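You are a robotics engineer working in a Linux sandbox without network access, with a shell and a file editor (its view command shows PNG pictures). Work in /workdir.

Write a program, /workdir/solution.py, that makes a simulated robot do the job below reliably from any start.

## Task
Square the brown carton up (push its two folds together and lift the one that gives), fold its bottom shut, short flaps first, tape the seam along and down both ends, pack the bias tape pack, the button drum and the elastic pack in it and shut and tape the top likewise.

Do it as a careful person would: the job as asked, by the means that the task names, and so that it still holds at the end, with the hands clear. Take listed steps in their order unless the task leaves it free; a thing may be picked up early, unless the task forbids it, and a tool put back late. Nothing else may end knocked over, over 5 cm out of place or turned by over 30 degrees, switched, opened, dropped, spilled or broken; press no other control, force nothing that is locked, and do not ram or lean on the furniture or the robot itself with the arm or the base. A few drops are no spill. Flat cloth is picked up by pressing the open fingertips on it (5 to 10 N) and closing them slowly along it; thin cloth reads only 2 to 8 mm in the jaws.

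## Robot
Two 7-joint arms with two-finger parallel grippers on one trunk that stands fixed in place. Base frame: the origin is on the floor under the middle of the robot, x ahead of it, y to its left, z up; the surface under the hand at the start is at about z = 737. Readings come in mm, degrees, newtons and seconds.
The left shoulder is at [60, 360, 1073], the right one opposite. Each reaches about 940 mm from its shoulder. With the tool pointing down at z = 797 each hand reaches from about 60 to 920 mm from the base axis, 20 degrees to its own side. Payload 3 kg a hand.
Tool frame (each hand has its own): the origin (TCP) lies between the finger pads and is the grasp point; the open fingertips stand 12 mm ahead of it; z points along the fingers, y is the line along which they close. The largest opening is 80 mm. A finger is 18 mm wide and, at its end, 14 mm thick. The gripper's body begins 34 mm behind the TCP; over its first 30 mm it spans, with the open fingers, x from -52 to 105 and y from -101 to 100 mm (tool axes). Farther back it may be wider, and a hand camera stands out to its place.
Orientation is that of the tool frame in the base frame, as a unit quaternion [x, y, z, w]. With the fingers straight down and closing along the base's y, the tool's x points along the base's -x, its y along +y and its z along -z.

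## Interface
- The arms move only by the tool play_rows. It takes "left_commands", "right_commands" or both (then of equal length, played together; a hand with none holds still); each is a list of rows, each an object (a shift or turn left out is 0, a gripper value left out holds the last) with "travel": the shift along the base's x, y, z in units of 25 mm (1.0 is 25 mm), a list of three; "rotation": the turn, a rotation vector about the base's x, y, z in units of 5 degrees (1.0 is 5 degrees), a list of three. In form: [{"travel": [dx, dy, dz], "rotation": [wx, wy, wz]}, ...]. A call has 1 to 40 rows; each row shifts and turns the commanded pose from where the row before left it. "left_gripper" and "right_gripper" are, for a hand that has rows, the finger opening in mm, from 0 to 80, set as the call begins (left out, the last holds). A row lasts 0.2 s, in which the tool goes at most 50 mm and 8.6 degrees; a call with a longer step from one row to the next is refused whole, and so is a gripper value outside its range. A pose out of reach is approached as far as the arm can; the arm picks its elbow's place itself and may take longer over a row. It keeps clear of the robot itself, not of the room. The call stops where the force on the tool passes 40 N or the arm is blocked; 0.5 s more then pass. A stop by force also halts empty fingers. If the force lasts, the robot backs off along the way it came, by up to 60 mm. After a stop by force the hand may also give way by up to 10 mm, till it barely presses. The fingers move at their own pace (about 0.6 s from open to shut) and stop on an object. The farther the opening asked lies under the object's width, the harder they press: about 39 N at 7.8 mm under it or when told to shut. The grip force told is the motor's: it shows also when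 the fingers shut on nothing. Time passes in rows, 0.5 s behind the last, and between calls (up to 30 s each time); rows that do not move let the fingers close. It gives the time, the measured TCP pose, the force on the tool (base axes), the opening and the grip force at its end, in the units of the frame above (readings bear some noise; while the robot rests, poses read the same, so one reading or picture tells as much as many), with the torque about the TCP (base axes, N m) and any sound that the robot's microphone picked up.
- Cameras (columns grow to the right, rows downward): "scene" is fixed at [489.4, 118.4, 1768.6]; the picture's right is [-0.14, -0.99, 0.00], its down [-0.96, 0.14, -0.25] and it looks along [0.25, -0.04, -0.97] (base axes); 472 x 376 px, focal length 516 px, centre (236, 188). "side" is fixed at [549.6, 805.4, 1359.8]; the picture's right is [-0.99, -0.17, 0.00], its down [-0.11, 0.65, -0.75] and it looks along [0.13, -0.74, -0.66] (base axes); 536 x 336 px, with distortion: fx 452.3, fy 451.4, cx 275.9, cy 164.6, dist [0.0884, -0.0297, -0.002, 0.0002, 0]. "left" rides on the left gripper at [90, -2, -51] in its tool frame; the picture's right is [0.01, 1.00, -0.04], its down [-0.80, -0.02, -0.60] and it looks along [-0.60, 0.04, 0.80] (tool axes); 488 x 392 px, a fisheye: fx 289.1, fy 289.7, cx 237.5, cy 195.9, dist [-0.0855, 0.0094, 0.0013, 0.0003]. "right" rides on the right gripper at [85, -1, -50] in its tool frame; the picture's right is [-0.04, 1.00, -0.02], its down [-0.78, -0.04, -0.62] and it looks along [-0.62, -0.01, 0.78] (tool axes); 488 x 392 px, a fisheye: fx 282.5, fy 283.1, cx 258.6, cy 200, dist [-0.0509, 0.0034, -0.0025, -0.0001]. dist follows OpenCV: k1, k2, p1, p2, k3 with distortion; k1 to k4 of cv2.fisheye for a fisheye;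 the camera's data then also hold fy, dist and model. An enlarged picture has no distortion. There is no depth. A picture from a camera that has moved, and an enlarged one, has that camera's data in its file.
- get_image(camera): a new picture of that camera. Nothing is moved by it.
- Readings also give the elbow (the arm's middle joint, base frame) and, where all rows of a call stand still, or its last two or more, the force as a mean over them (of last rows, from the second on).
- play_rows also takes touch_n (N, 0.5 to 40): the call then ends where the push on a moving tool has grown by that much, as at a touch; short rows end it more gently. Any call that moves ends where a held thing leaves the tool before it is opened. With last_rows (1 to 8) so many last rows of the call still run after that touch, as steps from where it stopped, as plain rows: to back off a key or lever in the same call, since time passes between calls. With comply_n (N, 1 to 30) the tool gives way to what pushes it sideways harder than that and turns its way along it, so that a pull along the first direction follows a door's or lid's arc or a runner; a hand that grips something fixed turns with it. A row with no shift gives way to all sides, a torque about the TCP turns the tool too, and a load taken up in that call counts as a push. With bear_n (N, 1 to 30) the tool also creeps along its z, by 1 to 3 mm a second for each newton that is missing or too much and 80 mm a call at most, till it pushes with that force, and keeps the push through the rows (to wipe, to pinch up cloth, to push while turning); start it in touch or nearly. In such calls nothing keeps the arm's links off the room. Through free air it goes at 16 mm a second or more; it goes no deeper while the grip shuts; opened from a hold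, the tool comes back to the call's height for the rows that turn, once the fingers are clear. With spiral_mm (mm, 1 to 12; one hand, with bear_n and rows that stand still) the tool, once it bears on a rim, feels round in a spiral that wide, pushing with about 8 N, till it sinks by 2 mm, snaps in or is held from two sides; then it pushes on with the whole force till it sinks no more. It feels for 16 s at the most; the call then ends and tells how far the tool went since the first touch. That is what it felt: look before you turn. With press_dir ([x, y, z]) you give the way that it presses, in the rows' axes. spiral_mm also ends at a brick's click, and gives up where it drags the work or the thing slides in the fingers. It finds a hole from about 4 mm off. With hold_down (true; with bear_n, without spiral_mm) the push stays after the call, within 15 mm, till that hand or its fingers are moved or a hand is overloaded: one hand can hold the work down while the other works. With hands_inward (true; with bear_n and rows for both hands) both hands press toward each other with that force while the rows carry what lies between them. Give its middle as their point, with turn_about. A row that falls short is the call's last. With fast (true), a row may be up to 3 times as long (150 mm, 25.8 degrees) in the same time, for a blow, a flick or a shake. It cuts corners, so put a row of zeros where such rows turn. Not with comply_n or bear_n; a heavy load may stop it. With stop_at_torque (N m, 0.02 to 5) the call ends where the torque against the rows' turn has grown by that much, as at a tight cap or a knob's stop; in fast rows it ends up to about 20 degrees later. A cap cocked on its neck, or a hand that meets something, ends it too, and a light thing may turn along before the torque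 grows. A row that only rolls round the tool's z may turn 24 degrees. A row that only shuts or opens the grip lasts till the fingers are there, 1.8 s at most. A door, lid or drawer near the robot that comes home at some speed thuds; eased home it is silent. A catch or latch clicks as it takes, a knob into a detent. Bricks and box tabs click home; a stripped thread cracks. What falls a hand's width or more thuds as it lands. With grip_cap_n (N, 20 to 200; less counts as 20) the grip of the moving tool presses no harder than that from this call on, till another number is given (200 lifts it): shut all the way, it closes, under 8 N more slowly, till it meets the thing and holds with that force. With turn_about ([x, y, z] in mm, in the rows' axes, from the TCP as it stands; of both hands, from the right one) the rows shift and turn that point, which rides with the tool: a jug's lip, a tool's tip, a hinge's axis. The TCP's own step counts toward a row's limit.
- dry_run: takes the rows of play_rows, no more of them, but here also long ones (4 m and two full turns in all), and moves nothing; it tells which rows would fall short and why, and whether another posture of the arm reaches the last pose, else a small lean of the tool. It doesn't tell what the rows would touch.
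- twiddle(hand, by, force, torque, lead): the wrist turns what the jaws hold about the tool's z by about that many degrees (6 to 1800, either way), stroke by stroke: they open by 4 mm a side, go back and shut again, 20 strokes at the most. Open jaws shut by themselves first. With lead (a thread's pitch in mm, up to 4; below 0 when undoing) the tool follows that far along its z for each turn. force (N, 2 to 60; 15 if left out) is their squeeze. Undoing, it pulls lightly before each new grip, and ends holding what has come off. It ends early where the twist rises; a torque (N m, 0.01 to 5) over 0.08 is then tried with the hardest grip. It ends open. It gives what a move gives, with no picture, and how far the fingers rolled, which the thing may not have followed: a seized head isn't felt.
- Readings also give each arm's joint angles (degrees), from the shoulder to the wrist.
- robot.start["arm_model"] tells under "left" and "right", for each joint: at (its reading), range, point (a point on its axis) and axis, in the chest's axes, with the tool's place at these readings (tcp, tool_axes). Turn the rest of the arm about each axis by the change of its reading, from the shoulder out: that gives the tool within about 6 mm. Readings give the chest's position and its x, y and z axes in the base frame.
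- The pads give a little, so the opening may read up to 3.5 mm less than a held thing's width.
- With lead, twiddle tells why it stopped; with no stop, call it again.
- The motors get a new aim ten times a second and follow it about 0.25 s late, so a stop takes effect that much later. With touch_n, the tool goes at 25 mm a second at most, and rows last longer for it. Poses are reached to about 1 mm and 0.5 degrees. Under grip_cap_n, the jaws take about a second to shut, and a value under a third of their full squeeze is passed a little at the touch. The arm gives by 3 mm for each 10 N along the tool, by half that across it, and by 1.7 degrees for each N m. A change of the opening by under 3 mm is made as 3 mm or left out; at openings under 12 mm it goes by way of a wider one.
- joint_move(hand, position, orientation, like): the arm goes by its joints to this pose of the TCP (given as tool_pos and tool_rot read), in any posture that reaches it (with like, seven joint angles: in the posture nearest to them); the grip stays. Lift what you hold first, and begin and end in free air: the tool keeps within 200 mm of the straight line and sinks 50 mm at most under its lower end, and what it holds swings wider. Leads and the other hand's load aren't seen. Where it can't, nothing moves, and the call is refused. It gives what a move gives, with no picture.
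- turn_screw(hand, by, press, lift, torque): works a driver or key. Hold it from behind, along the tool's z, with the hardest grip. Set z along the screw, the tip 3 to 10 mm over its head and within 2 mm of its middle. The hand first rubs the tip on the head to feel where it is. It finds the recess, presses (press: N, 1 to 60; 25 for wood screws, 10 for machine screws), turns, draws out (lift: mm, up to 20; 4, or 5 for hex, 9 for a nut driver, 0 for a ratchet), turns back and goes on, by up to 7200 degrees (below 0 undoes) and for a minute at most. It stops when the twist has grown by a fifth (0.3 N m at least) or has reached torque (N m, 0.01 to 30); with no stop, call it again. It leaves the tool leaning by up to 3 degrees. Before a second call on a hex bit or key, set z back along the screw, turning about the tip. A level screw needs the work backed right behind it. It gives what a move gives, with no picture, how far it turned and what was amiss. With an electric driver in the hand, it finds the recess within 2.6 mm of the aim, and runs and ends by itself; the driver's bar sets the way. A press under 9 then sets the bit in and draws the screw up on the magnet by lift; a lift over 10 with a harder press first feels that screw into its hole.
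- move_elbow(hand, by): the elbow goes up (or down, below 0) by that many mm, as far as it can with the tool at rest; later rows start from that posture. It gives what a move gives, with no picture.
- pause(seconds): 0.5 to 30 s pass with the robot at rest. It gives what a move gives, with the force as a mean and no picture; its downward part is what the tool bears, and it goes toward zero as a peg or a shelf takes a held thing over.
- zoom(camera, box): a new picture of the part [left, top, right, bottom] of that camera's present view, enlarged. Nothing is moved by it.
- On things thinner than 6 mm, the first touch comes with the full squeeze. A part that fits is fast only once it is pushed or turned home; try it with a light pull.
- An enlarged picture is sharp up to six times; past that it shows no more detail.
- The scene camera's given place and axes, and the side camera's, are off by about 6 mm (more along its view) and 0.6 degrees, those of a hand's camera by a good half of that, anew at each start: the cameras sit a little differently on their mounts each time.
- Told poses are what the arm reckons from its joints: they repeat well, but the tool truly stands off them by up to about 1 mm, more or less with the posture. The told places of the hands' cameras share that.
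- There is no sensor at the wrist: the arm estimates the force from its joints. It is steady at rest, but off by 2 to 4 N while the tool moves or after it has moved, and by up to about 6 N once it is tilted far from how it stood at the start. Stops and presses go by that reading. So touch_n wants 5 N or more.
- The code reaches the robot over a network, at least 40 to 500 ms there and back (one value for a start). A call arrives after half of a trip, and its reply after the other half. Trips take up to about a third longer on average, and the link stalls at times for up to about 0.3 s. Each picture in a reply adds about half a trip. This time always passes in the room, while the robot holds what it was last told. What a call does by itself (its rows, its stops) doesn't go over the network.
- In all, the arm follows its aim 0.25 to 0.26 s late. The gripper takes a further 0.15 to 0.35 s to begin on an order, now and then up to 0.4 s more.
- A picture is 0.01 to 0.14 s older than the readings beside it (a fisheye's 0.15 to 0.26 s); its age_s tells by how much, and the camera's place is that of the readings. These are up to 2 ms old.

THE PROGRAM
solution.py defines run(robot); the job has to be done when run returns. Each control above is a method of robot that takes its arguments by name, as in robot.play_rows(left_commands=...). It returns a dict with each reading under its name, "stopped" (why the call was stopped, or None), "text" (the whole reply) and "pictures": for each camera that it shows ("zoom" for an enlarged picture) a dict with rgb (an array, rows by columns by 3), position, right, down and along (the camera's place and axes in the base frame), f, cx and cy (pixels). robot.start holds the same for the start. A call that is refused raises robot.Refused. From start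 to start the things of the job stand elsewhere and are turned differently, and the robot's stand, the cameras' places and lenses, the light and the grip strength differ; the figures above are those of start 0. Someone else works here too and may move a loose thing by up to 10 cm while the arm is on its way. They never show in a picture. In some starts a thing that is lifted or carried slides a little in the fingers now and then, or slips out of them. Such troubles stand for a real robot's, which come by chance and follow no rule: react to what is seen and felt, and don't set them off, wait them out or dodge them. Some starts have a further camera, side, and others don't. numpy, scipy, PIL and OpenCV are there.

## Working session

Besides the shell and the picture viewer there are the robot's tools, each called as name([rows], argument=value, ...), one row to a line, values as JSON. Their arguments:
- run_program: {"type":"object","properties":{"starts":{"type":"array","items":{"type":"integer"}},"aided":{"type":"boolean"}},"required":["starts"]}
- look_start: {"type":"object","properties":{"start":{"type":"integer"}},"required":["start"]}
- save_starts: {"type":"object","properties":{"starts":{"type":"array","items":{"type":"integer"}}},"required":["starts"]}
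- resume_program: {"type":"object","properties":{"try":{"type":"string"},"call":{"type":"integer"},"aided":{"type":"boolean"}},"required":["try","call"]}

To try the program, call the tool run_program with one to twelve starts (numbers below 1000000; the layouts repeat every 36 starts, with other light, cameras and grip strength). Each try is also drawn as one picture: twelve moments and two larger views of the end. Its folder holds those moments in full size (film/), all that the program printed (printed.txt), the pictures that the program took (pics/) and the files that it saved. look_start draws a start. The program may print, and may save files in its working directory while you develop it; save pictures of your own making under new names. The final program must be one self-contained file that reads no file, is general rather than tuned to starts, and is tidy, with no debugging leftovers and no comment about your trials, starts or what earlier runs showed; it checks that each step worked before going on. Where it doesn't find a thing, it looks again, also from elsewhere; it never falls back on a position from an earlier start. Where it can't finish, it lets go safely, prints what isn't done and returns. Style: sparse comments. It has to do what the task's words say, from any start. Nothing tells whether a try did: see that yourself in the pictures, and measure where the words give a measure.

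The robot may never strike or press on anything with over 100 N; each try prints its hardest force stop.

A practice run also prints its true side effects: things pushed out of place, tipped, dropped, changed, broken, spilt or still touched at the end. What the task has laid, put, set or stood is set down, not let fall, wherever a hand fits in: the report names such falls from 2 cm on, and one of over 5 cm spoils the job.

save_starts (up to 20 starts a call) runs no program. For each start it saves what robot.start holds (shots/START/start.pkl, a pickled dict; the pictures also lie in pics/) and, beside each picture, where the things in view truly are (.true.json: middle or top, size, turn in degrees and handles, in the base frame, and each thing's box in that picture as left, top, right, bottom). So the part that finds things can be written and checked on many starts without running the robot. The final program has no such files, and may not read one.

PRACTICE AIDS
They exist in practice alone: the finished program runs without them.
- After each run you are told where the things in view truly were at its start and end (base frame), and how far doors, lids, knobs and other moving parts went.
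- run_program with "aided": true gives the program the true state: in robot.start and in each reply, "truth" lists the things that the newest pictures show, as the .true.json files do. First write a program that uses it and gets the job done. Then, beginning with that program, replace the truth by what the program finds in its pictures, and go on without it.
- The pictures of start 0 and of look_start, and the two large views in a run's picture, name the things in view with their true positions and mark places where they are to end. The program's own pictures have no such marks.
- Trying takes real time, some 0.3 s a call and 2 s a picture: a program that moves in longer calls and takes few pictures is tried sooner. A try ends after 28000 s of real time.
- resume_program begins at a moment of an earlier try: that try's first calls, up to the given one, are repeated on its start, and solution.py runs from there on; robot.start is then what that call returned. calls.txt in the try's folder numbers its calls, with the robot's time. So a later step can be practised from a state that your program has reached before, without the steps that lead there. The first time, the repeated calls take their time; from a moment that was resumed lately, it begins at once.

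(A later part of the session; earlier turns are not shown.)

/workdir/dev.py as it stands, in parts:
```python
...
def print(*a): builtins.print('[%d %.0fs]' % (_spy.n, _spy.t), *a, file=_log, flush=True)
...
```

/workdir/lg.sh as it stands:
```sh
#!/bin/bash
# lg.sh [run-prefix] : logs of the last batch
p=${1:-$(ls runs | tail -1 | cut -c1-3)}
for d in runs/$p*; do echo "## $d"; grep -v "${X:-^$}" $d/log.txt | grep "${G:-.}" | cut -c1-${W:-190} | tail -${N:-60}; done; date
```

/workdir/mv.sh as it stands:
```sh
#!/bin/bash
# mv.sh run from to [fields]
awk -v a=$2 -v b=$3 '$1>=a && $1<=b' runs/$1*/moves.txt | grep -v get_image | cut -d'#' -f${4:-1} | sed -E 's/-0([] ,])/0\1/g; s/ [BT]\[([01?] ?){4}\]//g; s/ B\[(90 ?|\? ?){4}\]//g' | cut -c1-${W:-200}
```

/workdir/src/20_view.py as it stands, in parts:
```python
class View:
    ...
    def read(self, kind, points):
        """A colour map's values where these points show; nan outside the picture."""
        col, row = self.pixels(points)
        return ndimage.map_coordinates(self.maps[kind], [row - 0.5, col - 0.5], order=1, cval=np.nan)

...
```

run_program(starts=[37,43], aided=true)

```text
start 37: the program ran to its end; ended at 599 s after 265 calls; force stops 1, the hardest at 49 N; side effects: post carton front top is still touched; post carton back top is still touched; picture: runs/072_start37/film.png
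truly, at the start (base frame, mm): brown carton middle [611.0, 144.0, 749.0], turned -97.0 degrees; bias tape pack middle [610.0, -323.0, 774.0], turned -122.0 degrees; brown carton inside top [567.0, 149.0, 825.0], turned -97.0 degrees; button drum middle [553.0, -251.0, 775.0], turned 112.0 degrees; elastic pack middle [667.0, -256.0, 773.0], turned 54.0 degrees; red tape gun middle [578.0, 400.0, 776.0], turned 20.0 degrees; brown carton left wall middle [615.0, 178.0, 755.0], turned to 2.0 degrees (shut 90.0, open 0.0); brown carton left bottom flap middle [531.0, 188.0, 755.0], turned to 0.0 degrees (shut 90.0, open 0.0); brown carton left top flap middle [700.0, 169.0, 755.0], turned to 0.0 degrees (shut 90.0, open 0.0); brown carton front bottom flap middle [523.0, 154.0, 749.0], turned to 0.0 degrees (shut 90.0, open 0.0); brown carton front top flap middle [700.0, 133.0, 749.0], turned to 0.0 degrees (shut 90.0, open 0.0); order board middle [614.0, -286.0, 753.0], turned -92.0 degrees; brown carton back wall middle [594.0, -5.0, 758.0], turned to 178.0 degrees (shut 90.0, open 0.0); brown carton back bottom flap middle [506.0, 5.0, 758.0], turned to 0.0 degrees (shut 90.0, open 0.0); carton leaflet middle [874.0, 40.0, 880.0], turned -100.0 degrees; small yellow t-shirt middle [473.0, -529.0, 797.0], its own corners (two of the hem, then the upper outer ends) [[484.0, -608.0, 767.0], [470.0, -536.0, 767.0], [568.0, -473.0, 767.0], [401.0, -590.0, 767.0]], the middle of its top edge [490.0, -444.0, 771.0], 20% lying open
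truly, at the end (base frame, mm): brown carton middle [576.0, 16.0, 800.0], turned -166.0 degrees; bias tape pack middle [557.0, 74.0, 766.0], turned 105.0 degrees; brown carton inside top [558.0, 91.0, 755.0], turned -166.0 degrees; button drum middle [538.0, 134.0, 767.0], turned -52.0 degrees; elastic pack middle [559.0, 73.0, 796.0], turned -75.0 degrees; brown carton back top flap middle [536.0, 152.0, 886.0], turned to 18.5 degrees (shut 90.0, open 0.0); brown carton front top flap middle [576.0, 16.0, 888.0], turned to 0.1 degrees (shut 90.0, open 0.0); brown carton right top flap middle [482.0, 74.0, 848.0], turned to 88.0 degrees (shut 90.0, open 0.0); brown carton left top flap middle [628.0, 107.0, 857.0], turned to 74.0 degrees (shut 90.0, open 0.0); brown carton back wall middle [533.0, 164.0, 799.0], turned to 92.6 degrees (shut 90.0, open 0.0); brown carton left wall middle [663.0, 117.0, 799.0], turned to 87.4 degrees (shut 90.0, open 0.0); brown carton right wall middle [446.0, 63.0, 799.0], turned to 87.4 degrees (shut 90.0, open 0.0); brown carton left bottom flap middle [626.0, 106.0, 752.0], turned to 89.7 degrees (shut 90.0, open 0.0); brown carton back bottom flap middle [542.0, 127.0, 749.0], turned to 90.0 degrees (shut 90.0, open 0.0); brown carton front bottom flap middle [567.0, 53.0, 749.0], turned to 90.0 degrees (shut 90.0, open 0.0); carton leaflet middle [874.0, 40.0, 880.0], turned -100.0 degrees
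truly, parts that move: brown carton left wall turns from 90 (shut) to 0 (open) degrees: 2 at the start, 2 to 91 on the way, 87.4 at the end; brown carton left bottom flap turns from 90 (shut) to 0 (open) degrees: 0 at the start, 0 to 99.5 on the way, 89.7 at the end; brown carton left top flap turns from 90 (shut) to 0 (open) degrees: 0 at the start, 0 to 90.2 on the way, 74 at the end; brown carton front bottom flap turns from 90 (shut) to 0 (open) degrees: 0 at the start, -0.3 to 90.3 on the way, 90 at the end; brown carton front top flap turns from 90 (shut) to 0 (open) degrees: 0 at the start, -2 to 2.6 on the way, 0.1 at the end; brown carton back wall turns from 90 (shut) to 0 (open) degrees: 178 at the start, 89 to 178 on the way, 92.6 at the end; brown carton back bottom flap turns from 90 (shut) to 0 (open) degrees: 0 at the start, -0.6 to 90.3 on the way, 90 at the end; brown carton right wall turns from 90 (shut) to 0 (open) degrees: 2 at the start, 2 to 91 on the way, 87.4 at the end

start 43: the program ran to its end; ended at 422 s after 185 calls; force stops 0; side effects: order tape is still touched; picture: runs/072_start43/film.png
truly, at the start (base frame, mm): brown carton middle [715.0, 242.0, 738.0], turned -105.0 degrees; bias tape pack middle [730.0, -165.0, 763.0], turned 12.0 degrees; brown carton inside top [672.0, 253.0, 815.0], turned -105.0 degrees; button drum middle [716.0, -83.0, 763.0], turned -112.0 degrees; elastic pack middle [792.0, -106.0, 762.0], turned 138.0 degrees; brown carton left bottom flap middle [642.0, 297.0, 745.0], turned to 0.0 degrees (shut 90.0, open 0.0); brown carton front bottom flap middle [629.0, 264.0, 738.0], turned to 0.0 degrees (shut 90.0, open 0.0); brown carton back bottom flap middle [591.0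, 120.0, 747.0], turned to 0.0 degrees (shut 90.0, open 0.0); order board middle [747.0, -138.0, 742.0], turned -112.0 degrees; brown carton left wall middle [724.0, 276.0, 745.0], turned to 2.0 degrees (shut 90.0, open 0.0); brown carton right bottom flap middle [586.0, 85.0, 741.0], turned to -0.0 degrees (shut 90.0, open 0.0); brown carton back wall middle [677.0, 97.0, 747.0], turned to 178.0 degrees (shut 90.0, open 0.0); small yellow t-shirt middle [775.0, -384.0, 789.0], its own corners (two of the hem, then the upper outer ends) [[777.0, -463.0, 759.0], [770.0, -391.0, 759.0], [874.0, -338.0, 759.0], [696.0, -437.0, 759.0]], the middle of its top edge [800.0, -301.0, 763.0], 21% lying open; brown carton right wall middle [668.0, 63.0, 741.0], turned to 2.0 degrees (shut 90.0, open 0.0); brown carton left top flap middle [806.0, 254.0, 745.0], turned to 0.0 degrees (shut 90.0, open 0.0)
truly, at the end (base frame, mm): brown carton middle [414.0, 89.0, 789.0], turned 90.0 degrees; bias tape pack middle [731.0, -165.0, 764.0], turned 12.0 degrees; brown carton inside top [490.0, 89.0, 744.0], turned 90.0 degrees; button drum middle [716.0, -82.0, 763.0], turned -112.0 degrees; elastic pack middle [792.0, -106.0, 762.0], turned 138.0 degrees; order board middle [747.0, -138.0, 742.0], turned -112.0 degrees; brown carton right top flap middle [491.0, 204.0, 874.0], turned to 0.0 degrees (shut 90.0, open 0.0); small yellow t-shirt middle [775.0, -384.0, 789.0], its own corners (two of the hem, then the upper outer ends) [[777.0, -463.0, 759.0], [770.0, -391.0, 759.0], [874.0, -338.0, 759.0], [696.0, -437.0, 759.0]], the middle of its top edge [800.0, -301.0, 763.0], 21% lying open; dark willow basket middle [784.0, -388.0, 776.0], turned -2.0 degrees; brown carton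 right wall middle [491.0, 204.0, 789.0], turned to 87.5 degrees (shut 90.0, open 0.0); brown carton left wall middle [490.0, -20.0, 789.0], turned to 87.5 degrees (shut 90.0, open 0.0); brown carton front top flap middle [414.0, 89.0, 878.0], turned to 0.1 degrees (shut 90.0, open 0.0); brown carton left top flap middle [490.0, -20.0, 874.0], turned to 0.0 degrees (shut 90.0, open 0.0); brown carton back top flap middle [602.0, 94.0, 857.0], turned to -63.3 degrees (shut 90.0, open 0.0); brown carton back wall middle [567.0, 94.0, 789.0], turned to 92.5 degrees (shut 90.0, open 0.0); brown carton left bottom flap middle [488.0, 18.0, 742.0], turned to 89.7 degrees (shut 90.0, open 0.0)
truly, parts that move: brown carton left bottom flap turns from 90 (shut) to 0 (open) degrees: 0 at the start, 0 to 99.8 on the way, 89.7 at the end; brown carton front bottom flap turns from 90 (shut) to 0 (open) degrees: 0 at the start, -0.2 to 90.3 on the way, 90 at the end; brown carton back bottom flap turns from 90 (shut) to 0 (open) degrees: 0 at the start, 0 to 90.3 on the way, 90 at the end; brown carton left wall turns from 90 (shut) to 0 (open) degrees: 2 at the start, 2 to 90.8 on the way, 87.5 at the end; brown carton right bottom flap turns from 90 (shut) to 0 (open) degrees: -0 at the start, -0 to 90.2 on the way, 89.7 at the end; brown carton back wall turns from 90 (shut) to 0 (open) degrees: 178 at the start, 89.2 to 178 on the way, 92.5 at the end; brown carton right wall turns from 90 (shut) to 0 (open) degrees: 2 at the start, 2 to 90.8 on the way, 87.5 at the end; brown carton left top flap turns from 90 (shut) to 0 (open) degrees: 0 at the start, 0 to 0 on the way, 0 at the end
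```

```bash
cd /workdir && X='fit_flat\|find_gun\|done [01]' ./lg.sh
```

```text
## runs/072_start37
[45 94s]    fit_tube (382.5,16.0,272.6,747.2) 72.20 ~ W72 B[0 -0 ? 0] T[0 -0 0 0] flat 385,14,749 y-88 t0
[45 94s] done 2 square the carton up W72 B[0 -0 ? 0] T[0 -0 0 0] flat 385,14,749 y-88 t0 
[58 124s]    fit_box (467.2,69.9,-90.9,920.2) 3.05 ~ W89 B[0 -0 0 0] T[0 -0 ? ?] box 467,70,873 y-90 t90
[58 124s] done 3 stand it upside down W89 B[0 -0 0 0] T[0 -0 ? ?] box 467,70,873 y-90 t90 
[80 177s] done 4 fold the short bottom flaps W88 B[84 88 0 43] T[0 -0 1 1] box 466,70,873 y-91 t90 
[88 202s] done 5 fold the long bottom flaps W87 B[90 90 90 90] T[0 -0 -2 3] box 549,94,873 y14 t90 
[92 207s]    fit_box (550.7,89.3,13.4,920.2) 1.31 ~ W88 B[90 90 90 90] T[0 -0 -2 3] box 549,93,873 y14 t90
[110 252s] top 16 3.8836328022541693 8.0
[123 292s] heard 10 2
[132 316s] done 6 tape the bottom W88 B[90 90 90 90] T[? -0 0 ?] box 384,56,873 y14 t90 
[140 334s]    fit_box (529.0,92.9,16.0,920.2) 2.39 ~ W88 B[90 90 90 90] T[? ? 0 1] box 529,94,873 y16 t90
[158 376s]    fit_box (530.4,89.9,9.9,846.7) -2.74 ~ W88 B[? ? 90 90] T[0 0 0 1] box 530,90,799 y-170 t90
[158 376s] done 7 turn the carton over W88 B[? ? 90 90] T[0 0 0 1] box 530,90,799 y-170 t90 
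[172 409s]    fit_box (471.6,74.0,-88.7,846.7) -4.69 ~ W88 B[90 90 ? ?] T[0 0 -0 -64] box 470,73,799 y90 t90
[172 409s] done 8 open it wide W88 B[90 90 ? ?] T[0 0 -0 -64] box 470,73,799 y90 t90 
[175 413s]    fit_goods bias tape pack (616.7,-323.8,56.8,758.2) 0.99 ~ tape 579,401,776 y20 t0 | tape 610,-323,774 y-122 t0 | button 553,-251,775 y112 t0 | elastic 667,-256,773 y54 t0
[175 413s]    fit_goods button drum (559.0,-252.1,0.0,758.2) 0.99 ~ tape 579,401,776 y20 t0 | tape 610,-323,774 y-122 t0 | button 553,-251,775 y112 t0 | elastic 667,-256,773 y54 t0
[175 413s]    fit_goods elastic pack (671.2,-256.6,53.8,758.2) 1.00 ~ tape 579,401,776 y20 t0 | tape 610,-323,774 y-122 t0 | button 553,-251,775 y112 t0 | elastic 667,-256,773 y54 t0
[179 419s]    fit_goods bias tape pack (611.6,-322.8,57.9,758.2) 1.01 ~ tape 579,401,776 y20 t0 | tape 610,-323,774 y-122 t0 | button 553,-251,775 y112 t0 | elastic 667,-256,773 y54 t0
[193 451s]    fit_box (471.6,75.0,-89.4,846.7) -2.79 ~ W88 B[90 90 ? ?] T[0 0 -0 -64] box 470,73,799 y90 t90
[193 451s] done 9 pack the bias tape pack W88 B[90 90 ? ?] T[0 0 -0 -64] box 470,73,799 y90 t90 
[196 455s]    fit_goods button drum (559.0,-252.1,0.0,758.2) 1.00 ~ tape 579,401,776 y20 t0 | tape 451,73,766 y2 t0 | button 553,-251,775 y112 t0 | elastic 667,-256,773 y54 t0
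[196 455s]    fit_goods elastic pack (671.5,-257.2,53.8,758.2) 1.00 ~ tape 579,401,776 y20 t0 | tape 451,73,766 y2 t0 | button 553,-251,775 y112 t0 | elastic 667,-256,773 y54 t0
[200 460s]    fit_goods button drum (554.3,-249.9,45.0,758.2) 1.00 ~ tape 579,401,776 y20 t0 | tape 451,73,766 y2 t0 | button 553,-251,775 y112 t0 | elastic 667,-256,773 y54 t0
[208 482s] >> set_down the right forearm leant on something, up to 12 N
[209 484s] >> set_down the right forearm leant on something, up to 15 N
[210 487s] >> set_down the right forearm leant on something, up to 8 N
[214 491s]    fit_box (471.4,73.8,-88.7,846.7) -4.47 ~ W88 B[90 90 ? ?] T[0 0 0 -64] box 470,73,799 y90 t90
[217 495s]    fit_goods elastic pack (671.3,-257.1,53.6,758.2) 1.00 ~ tape 579,401,776 y20 t0 | tape 450,73,766 y1 t0 | button 512,75,767 y-157 t0 | elastic 667,-256,773 y54 t0
[221 499s]    fit_goods elastic pack (668.1,-256.5,53.8,758.2) 1.02 ~ tape 579,401,776 y20 t0 | tape 450,73,766 y1 t0 | button 512,75,767 y-157 t0 | elastic 667,-256,773 y54 t0
[236 530s]    fit_box (471.6,74.1,-88.7,846.7) -4.39 ~ W88 B[90 90 ? ?] T[0 0 0 -64] box 470,73,799 y90 t90
[262 598s] >> fold_long_flaps stopped in row 12 (left hand): the force on the tool passed its limit at 49 N 
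[262 598s] FAILED 13 fold the long top flaps Failed('stopped in row 12 (left hand): the force on the tool passed its limit at 49 N (the readings are from after the stop); the commanded pose 
## runs/072_start43
[45 93s]    fit_tube (490.7,59.2,271.8,736.9) 67.99 ~ W72 B[0 0 0 0] T[0 -0 0 0] flat 490,58,738 y-89 t0
[45 93s] done 2 square the carton up W72 B[0 0 0 0] T[0 -0 0 0] flat 490,58,738 y-89 t0 
[58 123s]    fit_box (482.3,103.1,-90.9,909.9) 1.73 ~ W89 B[0 0 0 0] T[0 -0 1 -0] box 484,102,863 y-91 t90
[58 123s] done 3 stand it upside down W89 B[0 0 0 0] T[0 -0 1 -0] box 484,102,863 y-91 t90 
[80 179s] done 4 fold the short bottom flaps W88 B[84 88 -0 44] T[0 -0 1 1] box 481,102,863 y-91 t90 
[88 203s] done 5 fold the long bottom flaps W87 B[90 90 90 90] T[0 -0 -3 5] box 550,105,863 y14 t90 
[92 208s]    fit_box (552.7,101.3,13.7,909.9) 1.09 ~ W87 B[90 90 90 90] T[0 -0 -2 4] box 550,104,863 y14 t90
[110 252s] top 16 2.9836328022540783 8.2
[123 289s] heard 12 1
[132 312s] done 6 tape the bottom W88 B[90 90 90 90] T[0 -0 -0 ?] box 460,82,863 y16 t90 
[140 329s]    fit_box (528.8,98.3,16.3,909.9) 2.13 ~ W88 B[90 90 90 90] T[? -0 -0 1] box 530,98,863 y16 t90
[158 371s]    fit_box (521.7,98.9,9.5,836.4) 1.63 ~ W88 B[90 ? 90 90] T[0 0 -0 1] box 529,99,789 y-170 t90
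[158 371s] done 7 turn the carton over W88 B[90 ? 90 90] T[0 0 -0 1] box 529,99,789 y-170 t90 
[172 403s]    fit_box (488.0,94.1,-90.4,836.4) -6.04 ~ W88 B[90 90 90 90] T[0 0 0 -63] box 490,92,789 y90 t90
[172 403s] done 8 open it wide W88 B[90 90 90 90] T[0 0 0 -63] box 490,92,789 y90 t90 
[175 408s]    fit_goods bias tape pack (729.0,-158.1,190.0,747.9) 0.92 ~ tape 730,-165,763 y12 t0 | button 716,-83,763 y-112 t0 | elastic 792,-106,762 y138 t0
[175 408s]    fit_goods button drum (740.5,493.7,0.0,747.9) 0.92 ~ tape 730,-165,763 y12 t0 | button 716,-83,763 y-112 t0 | elastic 792,-106,762 y138 t0
[175 408s]    fit_goods elastic pack (788.4,-99.9,142.8,747.9) 0.92 ~ tape 730,-165,763 y12 t0 | button 716,-83,763 y-112 t0 | elastic 792,-106,762 y138 t0
[179 416s]    fit_goods bias tape pack (726.3,-174.3,11.8,747.9) 0.94 ~ tape 730,-165,763 y12 t0 | button 716,-83,763 y-112 t0 | elastic 792,-106,762 y138 t0
[182 421s] FAILED 9 pack the bias tape pack Failed('the hand met something above the bias tape pack') W88 B[90 ? ? ?] T[0 0 0 -63] box 490,92,789 y90 t90 pick:1112 < pack:1140 < <lambda>:559
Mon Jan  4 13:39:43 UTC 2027
```

View /workdir/runs/072_start37/film.png

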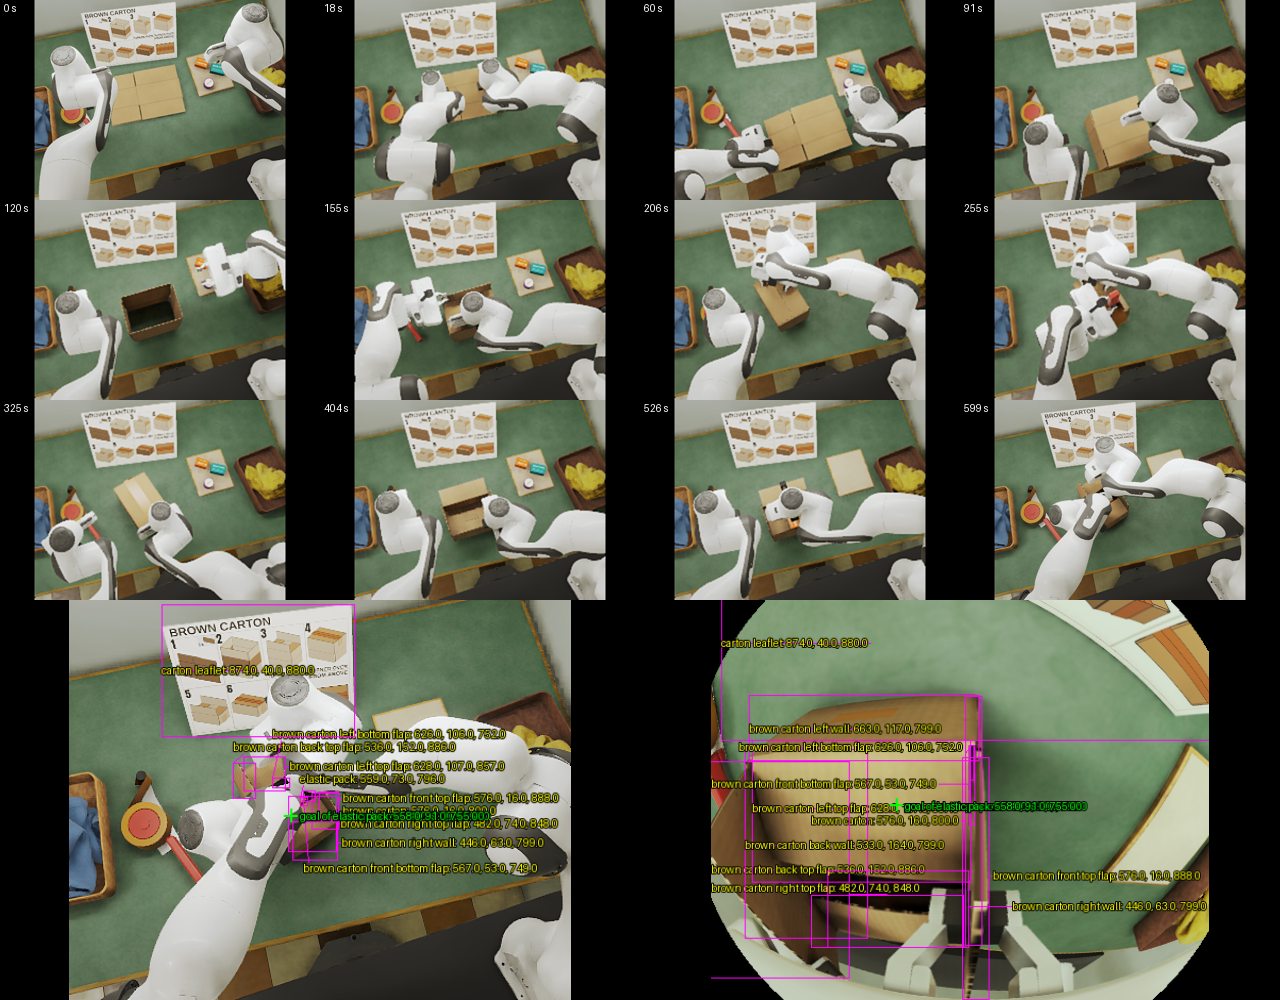

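```bash
cd /workdir && ./mv.sh 072_start37 107 124 1 | sed 's/W8.*box//;s/ t90//' | cut -c1-140;  ./mv.sh 072_start37 246 262 1 | sed 's/B\[[^]]*\]//;s/ t90//;s/fold_//' | cut -c1-140
```

```text
107 roll L 374,52,1052 F0,0,-4 w22 R 597,108,940 F-2,-2,15 w80  549,94,873 y14  
108 roll L 403,58,1052 F-5,0,-5 w23 R 598,108,940 F0,-1,15 w80  550,94,873 y14 heard: rip 
109 roll L 403,59,1118 F-1,-1,-4 w22 R 598,108,940 F0,-1,15 w80  550,94,873 y14  
110 roll L 402,59,1108 F-2,0,4 w22 R 598,108,940 F0,-2,15 w80  550,94,873 y14 heard: snap, rip 
111 roll L 457,71,1108 F-4,0,6 w22 R 598,108,940 F0,-2,15 w80  550,94,873 y14 heard: rip, rip 
112 tape_seam L 458,72,1108 F-3,0,6 w22 R 596,107,957 F0,0,1 w80  550,93,873 y14  
113 tape_seam L 458,72,1108 F-2,0,5 w22 R 594,42,960 F0,0,2 w80  550,92,873 y14  
114 tape_seam L 458,72,1108 F-2,0,4 w22 R 594,42,941 F-3,-2,17 w80  550,92,873 y14  
115 roll L 623,111,1110 F-4,-1,6 w22 R 594,42,941 F-3,-2,17 w80  550,92,873 y14 heard: rip, rip, rip, rip 
116 roll L 801,153,1032 F0,0,-4 w22 R 594,42,941 F-4,-3,17 w80  550,92,873 y14  
117 tape_far_end L 801,153,1031 F-1,-1,-5 w22 R 594,42,960 F0,-1,2 w80  550,92,873 y14  
118 tape_far_end L 621,109,1031 F-1,1,-6 w22 R 430,2,959 F3,1,2 w80  382,56,873 y14  
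119 tape_far_end L 621,109,1032 F0,1,-5 w22 R 430,2,940 F-4,-2,25 w80  383,56,873 y14  
120 roll L 660,119,1020 F-2,-1,-5 w22 R 430,2,940 F-4,-2,25 w80  383,56,873 y14  
121 roll L 646,115,993 F3,0,-4 w24 R 430,2,940 F-5,-2,26 w80  384,56,873 y14 heard: rip 
122 roll L 669,121,962 F-1,0,-4 w24 R 430,2,940 F-4,-1,25 w80  384,56,873 y14 heard: rip 
123 roll L 599,104,1048 F-1,-2,-5 w22 R 430,2,940 F-3,-1,24 w80  384,56,873 y14 heard: snap 
124 tape L 600,104,1048 F0,-1,-4 w22 R 430,1,961 F0,-1,2 w80  384,56,873 y14  
246 short_flaps L 431,243,892 F-1,-1,-1 w0 R 433,74,861 F1,-1,2 w80 W88 T[89 89 0 -64] box 471,76,799 y90  
247 short_flaps L 599,236,875 F-1,0,-1 w64 R 433,74,861 F1,-1,2 w80 W88 T[89 89 0 -64] box 471,76,799 y90  
248 short_flaps L 601,169,876 F-1,0,-2 w64 R 433,74,861 F2,0,1 w80 W88 T[89 89 0 -64] box 471,76,799 y90  
249 pinch L 601,169,875 F0,0,-2 w3 R 433,74,861 F0,-2,2 w80 W88 T[89 89 0 -66] box 470,76,800 y90  
250 short_flaps L 498,168,880 F1,3,1 w3 R 433,74,861 F1,-3,2 w80 W88 T[89 89 0 59] box 471,74,799 y90  
251 short_flaps L 498,166,880 F-1,-1,0 w3 R 516,56,892 F1,-1,-1 w80 W88 T[86 89 0 59] box 471,73,800 y90  
252 short_flaps L 502,166,886 F-1,-1,0 w22 R 517,56,894 F3,-1,2 w80 W88 T[85 89 0 53] box 470,72,799 y90  
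253 short_flaps L 500,234,886 F0,-1,-1 w22 R 517,56,894 F3,-1,2 w80 W88 T[85 89 0 53] box 470,72,799 y90  
254 short_flaps L 500,233,886 F0,-1,-1 w22 R 506,56,864 F1,-4,11 w80 W88 T[90 90 0 90] box 466,72,799 y90  
255 short_flaps L 545,334,1047 F-1,0,-1 w22 R 514,55,972 F1,-1,-1 w80 W88 T[76 88 0 21] box 460,71,799 y91  
256 take_near_flap L 544,334,1048 F1,0,-1 w22 R 396,-6,967 F2,0,-3 w44 W88 T[76 88 0 21] box 460,71,799 y91  
257 take_near_flap L 544,334,1048 F1,0,0 w22 R 396,-6,913 F2,0,-1 w44 W88 T[76 88 0 21] box 460,71,799 y91  
258 pinch L 544,334,1048 F0,0,0 w22 R 396,-6,913 F2,0,-2 w3 W88 T[76 88 0 21] box 472,70,799 y91  
259 tow L 544,334,1048 F1,0,1 w22 R 644,33,913 F0,-3,0 w3 W88 T[76 88 0 20] box 554,90,799 y-166  
260 long_flaps L 460,277,1047 F0,2,-1 w22 R 644,34,913 F2,-2,-1 w3 W88 T[75 88 0 20] box 554,90,799 y-166  
261 long_flaps L 498,123,948 F0,0,-1 w0 R 644,33,914 F2,0,0 w3 W88 T[75 88 0 20] box 554,90,800 y-166  
262 long_flaps L 502,112,928 F1,-1,8 w9 R 644,34,914 F1,0,-1 w3 W87 T[74 88 0 19] box 554,90,800 y-166 stopped in row 12 (left hand): the fo
```

```bash
cd /workdir && for f in $(grep -l "snap" runs/0[4-6]*/moves.txt); do echo "## $f"; grep -B2 "snap" $f | sed 's/ R [0-9].* t90//;s/#.*#//' | cut -c1-130; done 2>/dev/null | tail -52; cat runs/064*/log.txt | cut -c1-260
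```

```text
## runs/053_start37/moves.txt
141 roll L 760,95,1001 F2,0,-5 w23 | tape 610,-323,774 y-122 t0 | button 553,-251,775 y112 t0 | elastic 667,-256,773 y54 t0 # c-31
142 roll L 771,97,1008 F-0,-0,-5 w23   c-31,15,12 h60,5,-12 piv15 pry6 M-49,54,12
143 roll L 756,94,1034 F-0,0,-5 w22 heard: snap  c-30,17,12 h61,1,-12 piv15 pry10 M-20,55,6
## runs/054_start37/moves.txt
112 roll L 364,30,1072 F-2,-1,-4 w22 | tape 610,-323,774 y-122 t0 | elastic 667,-256,773 y54 t0 # c-28,17,12 h62,-0,-14 piv16 pry1
113  L 364,30,1067 F-2,-1,2 w22 | tape 610,-323,774 y-122 t0 | elastic 667,-256,773 y54 t0 # c-27,17,13 h62,-0,-13 piv16 pry11 M49
114 roll L 334,25,1079 F-1,-0,-5 w22 | tape 610,-323,774 y-122 t0 | elastic 667,-256,773 y54 t0 # c-28,17,12 h62,0,-13 piv16 pry11
## runs/055_start37/moves.txt
114  L 406,37,1129 F-0,1,-6 w22 | tape 610,-323,774 y-122 t0 | elastic 667,-256,773 y54 t0 # c-28,17,12 h61,0,-13 piv16 pry10 M-9,
115  L 406,37,1169 F-1,-0,-5 w22 | tape 610,-323,774 y-122 t0 | elastic 667,-256,773 y54 t0 # c-29,17,12 h62,0,-13 piv16 pry10 M13
116  L 407,38,1219 F-2,-1,-5 w22 | tape 610,-323,774 y-122 t0 | elastic 667,-256,773 y54 t0 # c-29,18,12 h62,-1,-13 piv16 pry11 M2
--
121  L 451,45,1107 F-2,-2,4 w22 | tape 610,-323,774 y-122 t0 | elastic 667,-256,773 y54 t0 # c-28,17,13 h61,-0,-14 piv17 pry11 M29
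122  L 451,45,1129 F-2,0,-5 w22 | tape 610,-323,774 y-122 t0 | elastic 667,-256,773 y54 t0 # c-28,17,12 h61,-0,-13 piv16 pry10 M17
123  L 334,105,1218 F-2,-0,-4 w22 | tape 610,-323,774 y-122 t0 | elastic 667,-256,773 y54 t0 # c-28,17,12 h62,0,-13 piv16 pry10 M1
## runs/056_start37/moves.txt
114 roll L 778,102,1012 F0,0,-5 w24 | tape 610,-323,774 y-122 t0 | elastic 667,-256,773 y54 t0 # c-31,14,12 h61,8,-12 piv15 pry4 M
115 roll L 778,102,1011 F0,-2,-6 w24 | tape 610,-323,774 y-122 t0 | elastic 667,-256,773 y54 t0 # c-31,13,13 h61,8,-11 piv15 pry3 
116 roll L 739,94,1035 F0,-0,-5 w22 heard: snap  c-31,17,12 h60,-0,-12 piv15 pry10 M-6,28,-22
## runs/058_start37/moves.txt
111 roll L 782,104,993 F0,-0,-6 w23 | tape 610,-323,774 y-122 t0 | elastic 667,-256,773 y54 t0 # c-34,16,12 h57,4,-11 piv14 pry7 M
112 roll L 782,104,983 F-1,0,-5 w23 | tape 610,-323,774 y-122 t0 | elastic 667,-256,773 y54 t0 # c-36,15,13 h56,4,-11 piv14 pry7 M
113 roll L 783,104,972 F-1,-1,-4 w23 | tape 610,-323,774 y-122 t0 | elastic 667,-256,773 y54 t0 # c-36,15,12 h56,4,-11 piv14 pry7 
## runs/059_start37/moves.txt
107  L 751,99,1043 F3,0,-5 w25 | tape 610,-323,774 y-122 t0 | elastic 667,-256,773 y54 t0 # c-33,12,12 h60,9,-12 piv14 pry2 M-19,3
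108  L 747,98,1045 F3,-0,-5 w26 | tape 610,-323,774 y-122 t0 | elastic 667,-256,773 y54 t0 # c-33,11,13 h59,11,-11 piv14 pry0 M-32
109  L 744,97,1047 F4,-1,-6 w26 | tape 610,-323,774 y-122 t0 | elastic 667,-256,773 y54 t0 # c-33,10,12 h59,13,-11 piv14 pry-1 M-4
## runs/061_start37/moves.txt
105 roll L 779,102,1011 F-1,-0,-6 w24 | tape 610,-323,774 y-122 t0 | button 553,-251,775 y112 t0 | elastic 667,-256,773 y54 t0 # c
106 roll L 778,102,1011 F-1,0,-5 w24 | tape 610,-323,774 y-122 t0 | button 553,-251,775 y112 t0 | elastic 667,-256,773 y54 t0 # c-
107 roll L 739,94,1035 F-0,0,-5 w22 heard: snap  c-33,17,11 h58,-0,-11 piv14 pry10 M-14,47,1
## runs/062_start37/moves.txt
110  L 686,87,972 F2,-0,-4 w23 | tape 610,-323,774 y-122 t0 | button 553,-251,775 y112 t0 | elastic 667,-256,773 y54 t0 # c-29,16,
111  L 685,86,960 F1,0,-3 w23 | tape 610,-323,774 y-122 t0 | button 553,-251,775 y112 t0 | elastic 667,-256,773 y54 t0 # c-29,16,1
112 roll L 640,79,1034 F-1,-1,-4 w22 | tape 610,-323,774 y-122 t0 | button 553,-251,775 y112 t0 | elastic 667,-256,773 y54 t0 # c-
## runs/064_start37/moves.txt
128 roll L 388,34,1108 F-1,0,-0 w22 | tape 610,-323,774 y-122 t0 | elastic 667,-256,773 y54 t0 # c-29,18,13 h61,-0,-13 piv16 pry11
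129 roll L 388,34,1108 F-1,0,-0 w22 | tape 610,-323,774 y-122 t0 | elastic 667,-256,773 y54 t0 # c-29,18,13 h61,-0,-13 piv16 pry11
130 roll L 388,34,1108 F-1,0,4 w22 | tape 610,-323,774 y-122 t0 | elastic 667,-256,773 y54 t0 # c-29,17,12 h60,0,-12 piv15 pry10 M
[100 243s] DIVERGED left [476.9 109.5 976.7] [ 353.9   27.2 1138.4]
[119 287s] -131.0:-1.7/0.13 -129.0:-0.8/0.05 -128.0:-1.1/-0.02 -127.0:-0.9/-0.02 -126.5:-1.2/-0.03 -126.0:-1.2/-0.03 -125.5:-2.3/0.22 -125.0:-2.6/0.23 -124.5:-2.6/0.24 -124.0:-4.0/0.40 -123.5:-3.8/0.39 -123.0:-4.1/0.43 -122.0:-4.3/0.44 -121.0:-4.8/0.46 -119.0:
[119 287s] end r -114,-1,-31 F -5.6,-0.5,-4.7 M0.70 w 23.1 61,-5,-13 piv15 pry14    530,55,873 y10
[130 312s] 21.5:-4.0/0.02 20.5:-3.7/0.12 20.0:-3.1/-0.16 19.5:-2.0/-0.04 19.2:-1.9/-0.05 19.0:-0.5/-0.12 18.8:-0.5/-0.12 18.5:-0.5/-0.10 18.2:-0.5/-0.12 18.0:3.5/-0.30 RIP
[130 312s] end r -99,-1,20 F -1.2,0.4,3.5 M-0.30 w 22.1 60,0,-12 piv15 pry10    530,55,873 y10
[142 338s] 21.5:-4.1/0.16 20.5:-3.6/0.00 20.0:-3.9/-0.08 19.5:-3.8/-0.09 19.2:-3.2/-0.08 19.0:-3.2/-0.08 18.8:-3.3/-0.08 18.5:-1.5/-0.08 18.2:-1.4/-0.07 18.0:-1.3/-0.08 17.8:2.8/-0.07 RIP
[142 338s] end r -54,-1,20 F -2.1,-0.2,2.8 M-0.07 w 22.1 60,0,-12 piv15 pry10    530,55,873 y10
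[144 340s] END real 216 s
```

```bash
cd /workdir && ./mv.sh 072_start37 184 189 1,3 | sed 's/L [^R]*R/R/;s/W8[^#]*#//' | cut -c1-210;  ./mv.sh 072_start37 207 210 1,3 | sed 's/L [^R]*R/R/;s/W8[^#]*#//' | cut -c1-210; ./mv.sh 072_start43 173 182 1,2 | sed 's/L [^R]*R/R/;s/W8[^#]*#//' | cut -c1-150; ls runs/072_start43/pics | grep png | tail -14 | tr '\n' ' '; cat mont.py; cat vt/data.py
```

```text
184 pick R 602,-338,996 F1,-2,-3 w46  tape 579,401,776 y20 t0 | tape 611,-324,982 y-121 t0 | button 553,-251,775 y112 t0 | elastic 
185 veer R 467,76,996 F2,-1,-1 w46  tape 579,401,776 y20 t0 | tape 451,74,982 y2 t8 | button 553,-251,775 y112 t0 | elastic 667,-256
186 set_down R 467,76,962 F1,-1,-1 w46  tape 579,401,776 y20 t0 | tape 451,74,948 y2 t8 | button 553,-251,775 y112 t0 | elastic 667
187 set_down R 467,76,792 F0,-2,-1 w46  tape 579,401,776 y20 t0 | tape 451,75,777 y2 t8 | butt
188 set_down R 466,76,792 F0,-1,2 w60  tape 579,401,776 y20 t0 | tape 451,73,766 y2 t0 | button 553,-251,775 y112 t0 | elastic 667
189 set_down R 467,75,976 F1,-3,-1 w60  tape 579,401,776 y20 t0 | tape 451,73,766 y2 t0 | button 553,-251,775 y112 t0 | elastic 66
207 set_down R 511,74,962 F2,-2,-2 w49  tape 579,401,776 y20 t0 | tape 451,73,766 y2 t0 | button 511,75,948 y-157 t0 | elastic 667,
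208 set_down R 512,75,784 F0,-2,0 w49  tape 579,401,776 y20 t0 | tape 451,73,766 y2
209 set_down R 511,75,783 F1,-2,0 w63  tape 579,401,776 y20 t0 | tape 450,73,766 y2
210 set_down R 511,75,975 F1,-2,-1 w63  tape 579,401,776 y20 t0 | tape 450,73,766 y1
173 veer R 430,-251,1086 F0,2,-1 w40  2,-18,1,143,0,55,-87 21,-30,-4,146,-2,64,-6 
176 veer R 745,-156,976 F-1,1,1 w61  2,-18,1,143,0,55,-87 23,31,-6,91,-8,52,-167 
177 pick R 745,-155,880 F0,2,0 w61  2,-18,1,143,0,55,-87 24,39,-7,93,-8,42,-166 
180 veer R 742,-171,866 F-1,1,0 w61  2,-18,1,143,0,55,-87 22,39,-6,95,-8,39,-168 
181 pick R 743,-172,808 F2,1,-1 w61  2,-18,1,143,0,55,-87 22,45,-6,94,-9,34,-167 
182 pick R 743,-172,796 F0,1,3 w61  2,-18,1,143,0,55,-87 21,47,-5,94,-9,33,-167 
073_right.png 116_left.png 120_left.png 171_left.png 172_right.png 191_left.png 192_right.png 207_left.png 208_right.png 211_right.png 215_right.png 220_scene.png 221_left.png 222_right.png import sys
from PIL import Image, ImageDraw
import os
def mont(files,out='m.png',cols=3,scale=1.0):
    ims=[Image.open(f).convert('RGB') for f in files]
    w=int(max(i.width for i in ims)*scale); h=int(max(i.height for i in ims)*scale)
    cols=min(cols,len(ims))
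    rows=(len(ims)+cols-1)//cols
    W=Image.new('RGB',(w*cols,h*rows))
    d=ImageDraw.Draw(W)
    for k,(i,f) in enumerate(zip(ims,files)):
        i=i.resize((int(i.width*scale),int(i.height*scale)),Image.LANCZOS)
        W.paste(i,((k%cols)*w,(k//cols)*h))
        d.rectangle([(k%cols)*w,(k//cols)*h,(k%cols)*w+110,(k//cols)*h+12],fill=(0,0,0))
        d.text(((k%cols)*w+2,(k//cols)*h),os.path.basename(f),fill=(255,255,0))
    W.save(out)
if __name__=='__main__':
    a=sys.argv[1:]
    mont(a[2:],cols=int(a[0]),scale=float(a[1]))
import sys,json,glob,pickle,numpy as np,cv2
sys.path.insert(0,'/workdir')
from rect import load,proj,rect,hcat,vcat
def truth(s):
    T={}
    for f in glob.glob(f'shots/{s%36}/pics/*.true.json'):
        for t in json.load(open(f))['things']: T[t['name']]=t
    i=T['brown carton inside']; z=i['top'][2]-79
    a=np.radians(i['yaw']); ux=np.array([np.cos(a),np.sin(a),0]); uy=np.array([-ux[1],ux[0],0])
    T['flat']=(np.array([*i['top'][:2],z])+44.5*uy+75*ux,ux,uy,i['yaw']); T['z']=z
    return T
def start(s): return pickle.load(open(f'shots/{s}/start.pkl','rb'))
```

```bash
cd /workdir && ls runs/072_start37/pics | grep png | tail -24 | tr '\n' ' '; p=runs/072_start43/pics; python3 mont.py 3 1 $p/211_right.png $p/215_right.png $p/220_scene.png $(ls runs/072_start37/pics/*.png | tail -5 | head -2) $p/171_left.png
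```

```text
073_right.png 116_left.png 120_left.png 171_left.png 172_right.png 191_left.png 192_right.png 207_left.png 208_right.png 211_right.png 215_right.png 230_left.png 231_right.png 234_right.png 238_right.png 252_left.png 253_right.png 256_right.png 261_right.png 276_left.png 277_right.png 306_scene.png 307_left.png 308_right.png 
```

View /workdir/m.png

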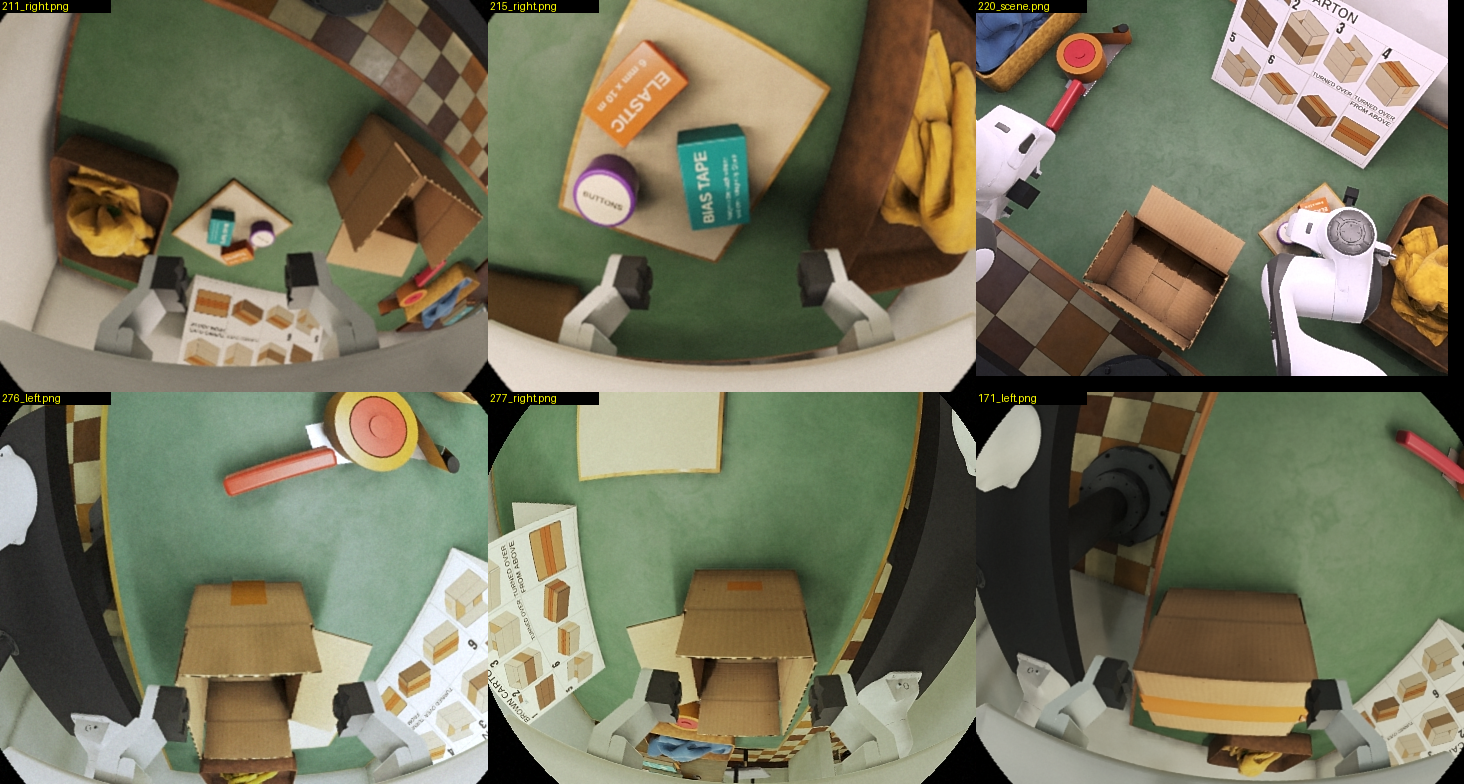

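```bash
cd /workdir && cat > vt/shifts.py <<'E'
import glob,pickle,zlib,base64,numpy as np,sys
np.set_printoptions(precision=1,suppress=True)
for f in sorted(glob.glob('runs/%s*/state_1_*.txt'%sys.argv[1])):
    j=pickle.loads(zlib.decompress(base64.b64decode(open(f).read())))[2][1]; r=j['rig'][1]; print(f[5:17],r['shifts'],{k:(np.round(v[0],2).tolist(),round(float(v[1]),2)) for k,v in r['tones'].items()} if len(sys.argv)>2 else '')
E
python3 vt/shifts.py '0[57]2'; p=runs/072_start43/pics; ls $p | grep png | head -12 | tr '\n' ' '; ls vt; python3 mont.py 3 1 $p/000_right.png $p/00[1-4]_right.png $p/192_right.png
```

```text
052_start37/ {'left': array([ 1.2, -2.7, -0.3]), 'right': array([2.3, 1. , 2.6])} 
052_start39/ {'left': array([ 0.8, -3.7,  1.3]), 'right': array([ 1.2,  5.7, -3.5])} 
052_start48/ {'left': array([ 0.1, -1. , -4.3]), 'right': array([ 2.6,  1. , -2.6])} 
052_start49/ {'left': array([-0.1, -2.8,  1.4]), 'right': array([ 3.5, -1.2,  2. ])} 
072_start37/ {'left': array([ 1.3, -2.8, -0.3]), 'right': array([2.2, 0.9, 2.6])} 
072_start43/ {'left': array([ 0.5, -0.1, -2.3]), 'right': array([-5.6,  8.5,  6.2])} 
000_left.png 000_right.png 000_scene.png 000_side.png 003_left.png 004_right.png 005_scene.png 008_left.png 009_right.png 010_scene.png 014_left.png 015_right.png bench.py
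col.py
col2.py
data.py
flat.py
gun.py
items.py
lay.py
pads.npy
pads.py
pads2.py
plan.py
shifts.py
show.py
```

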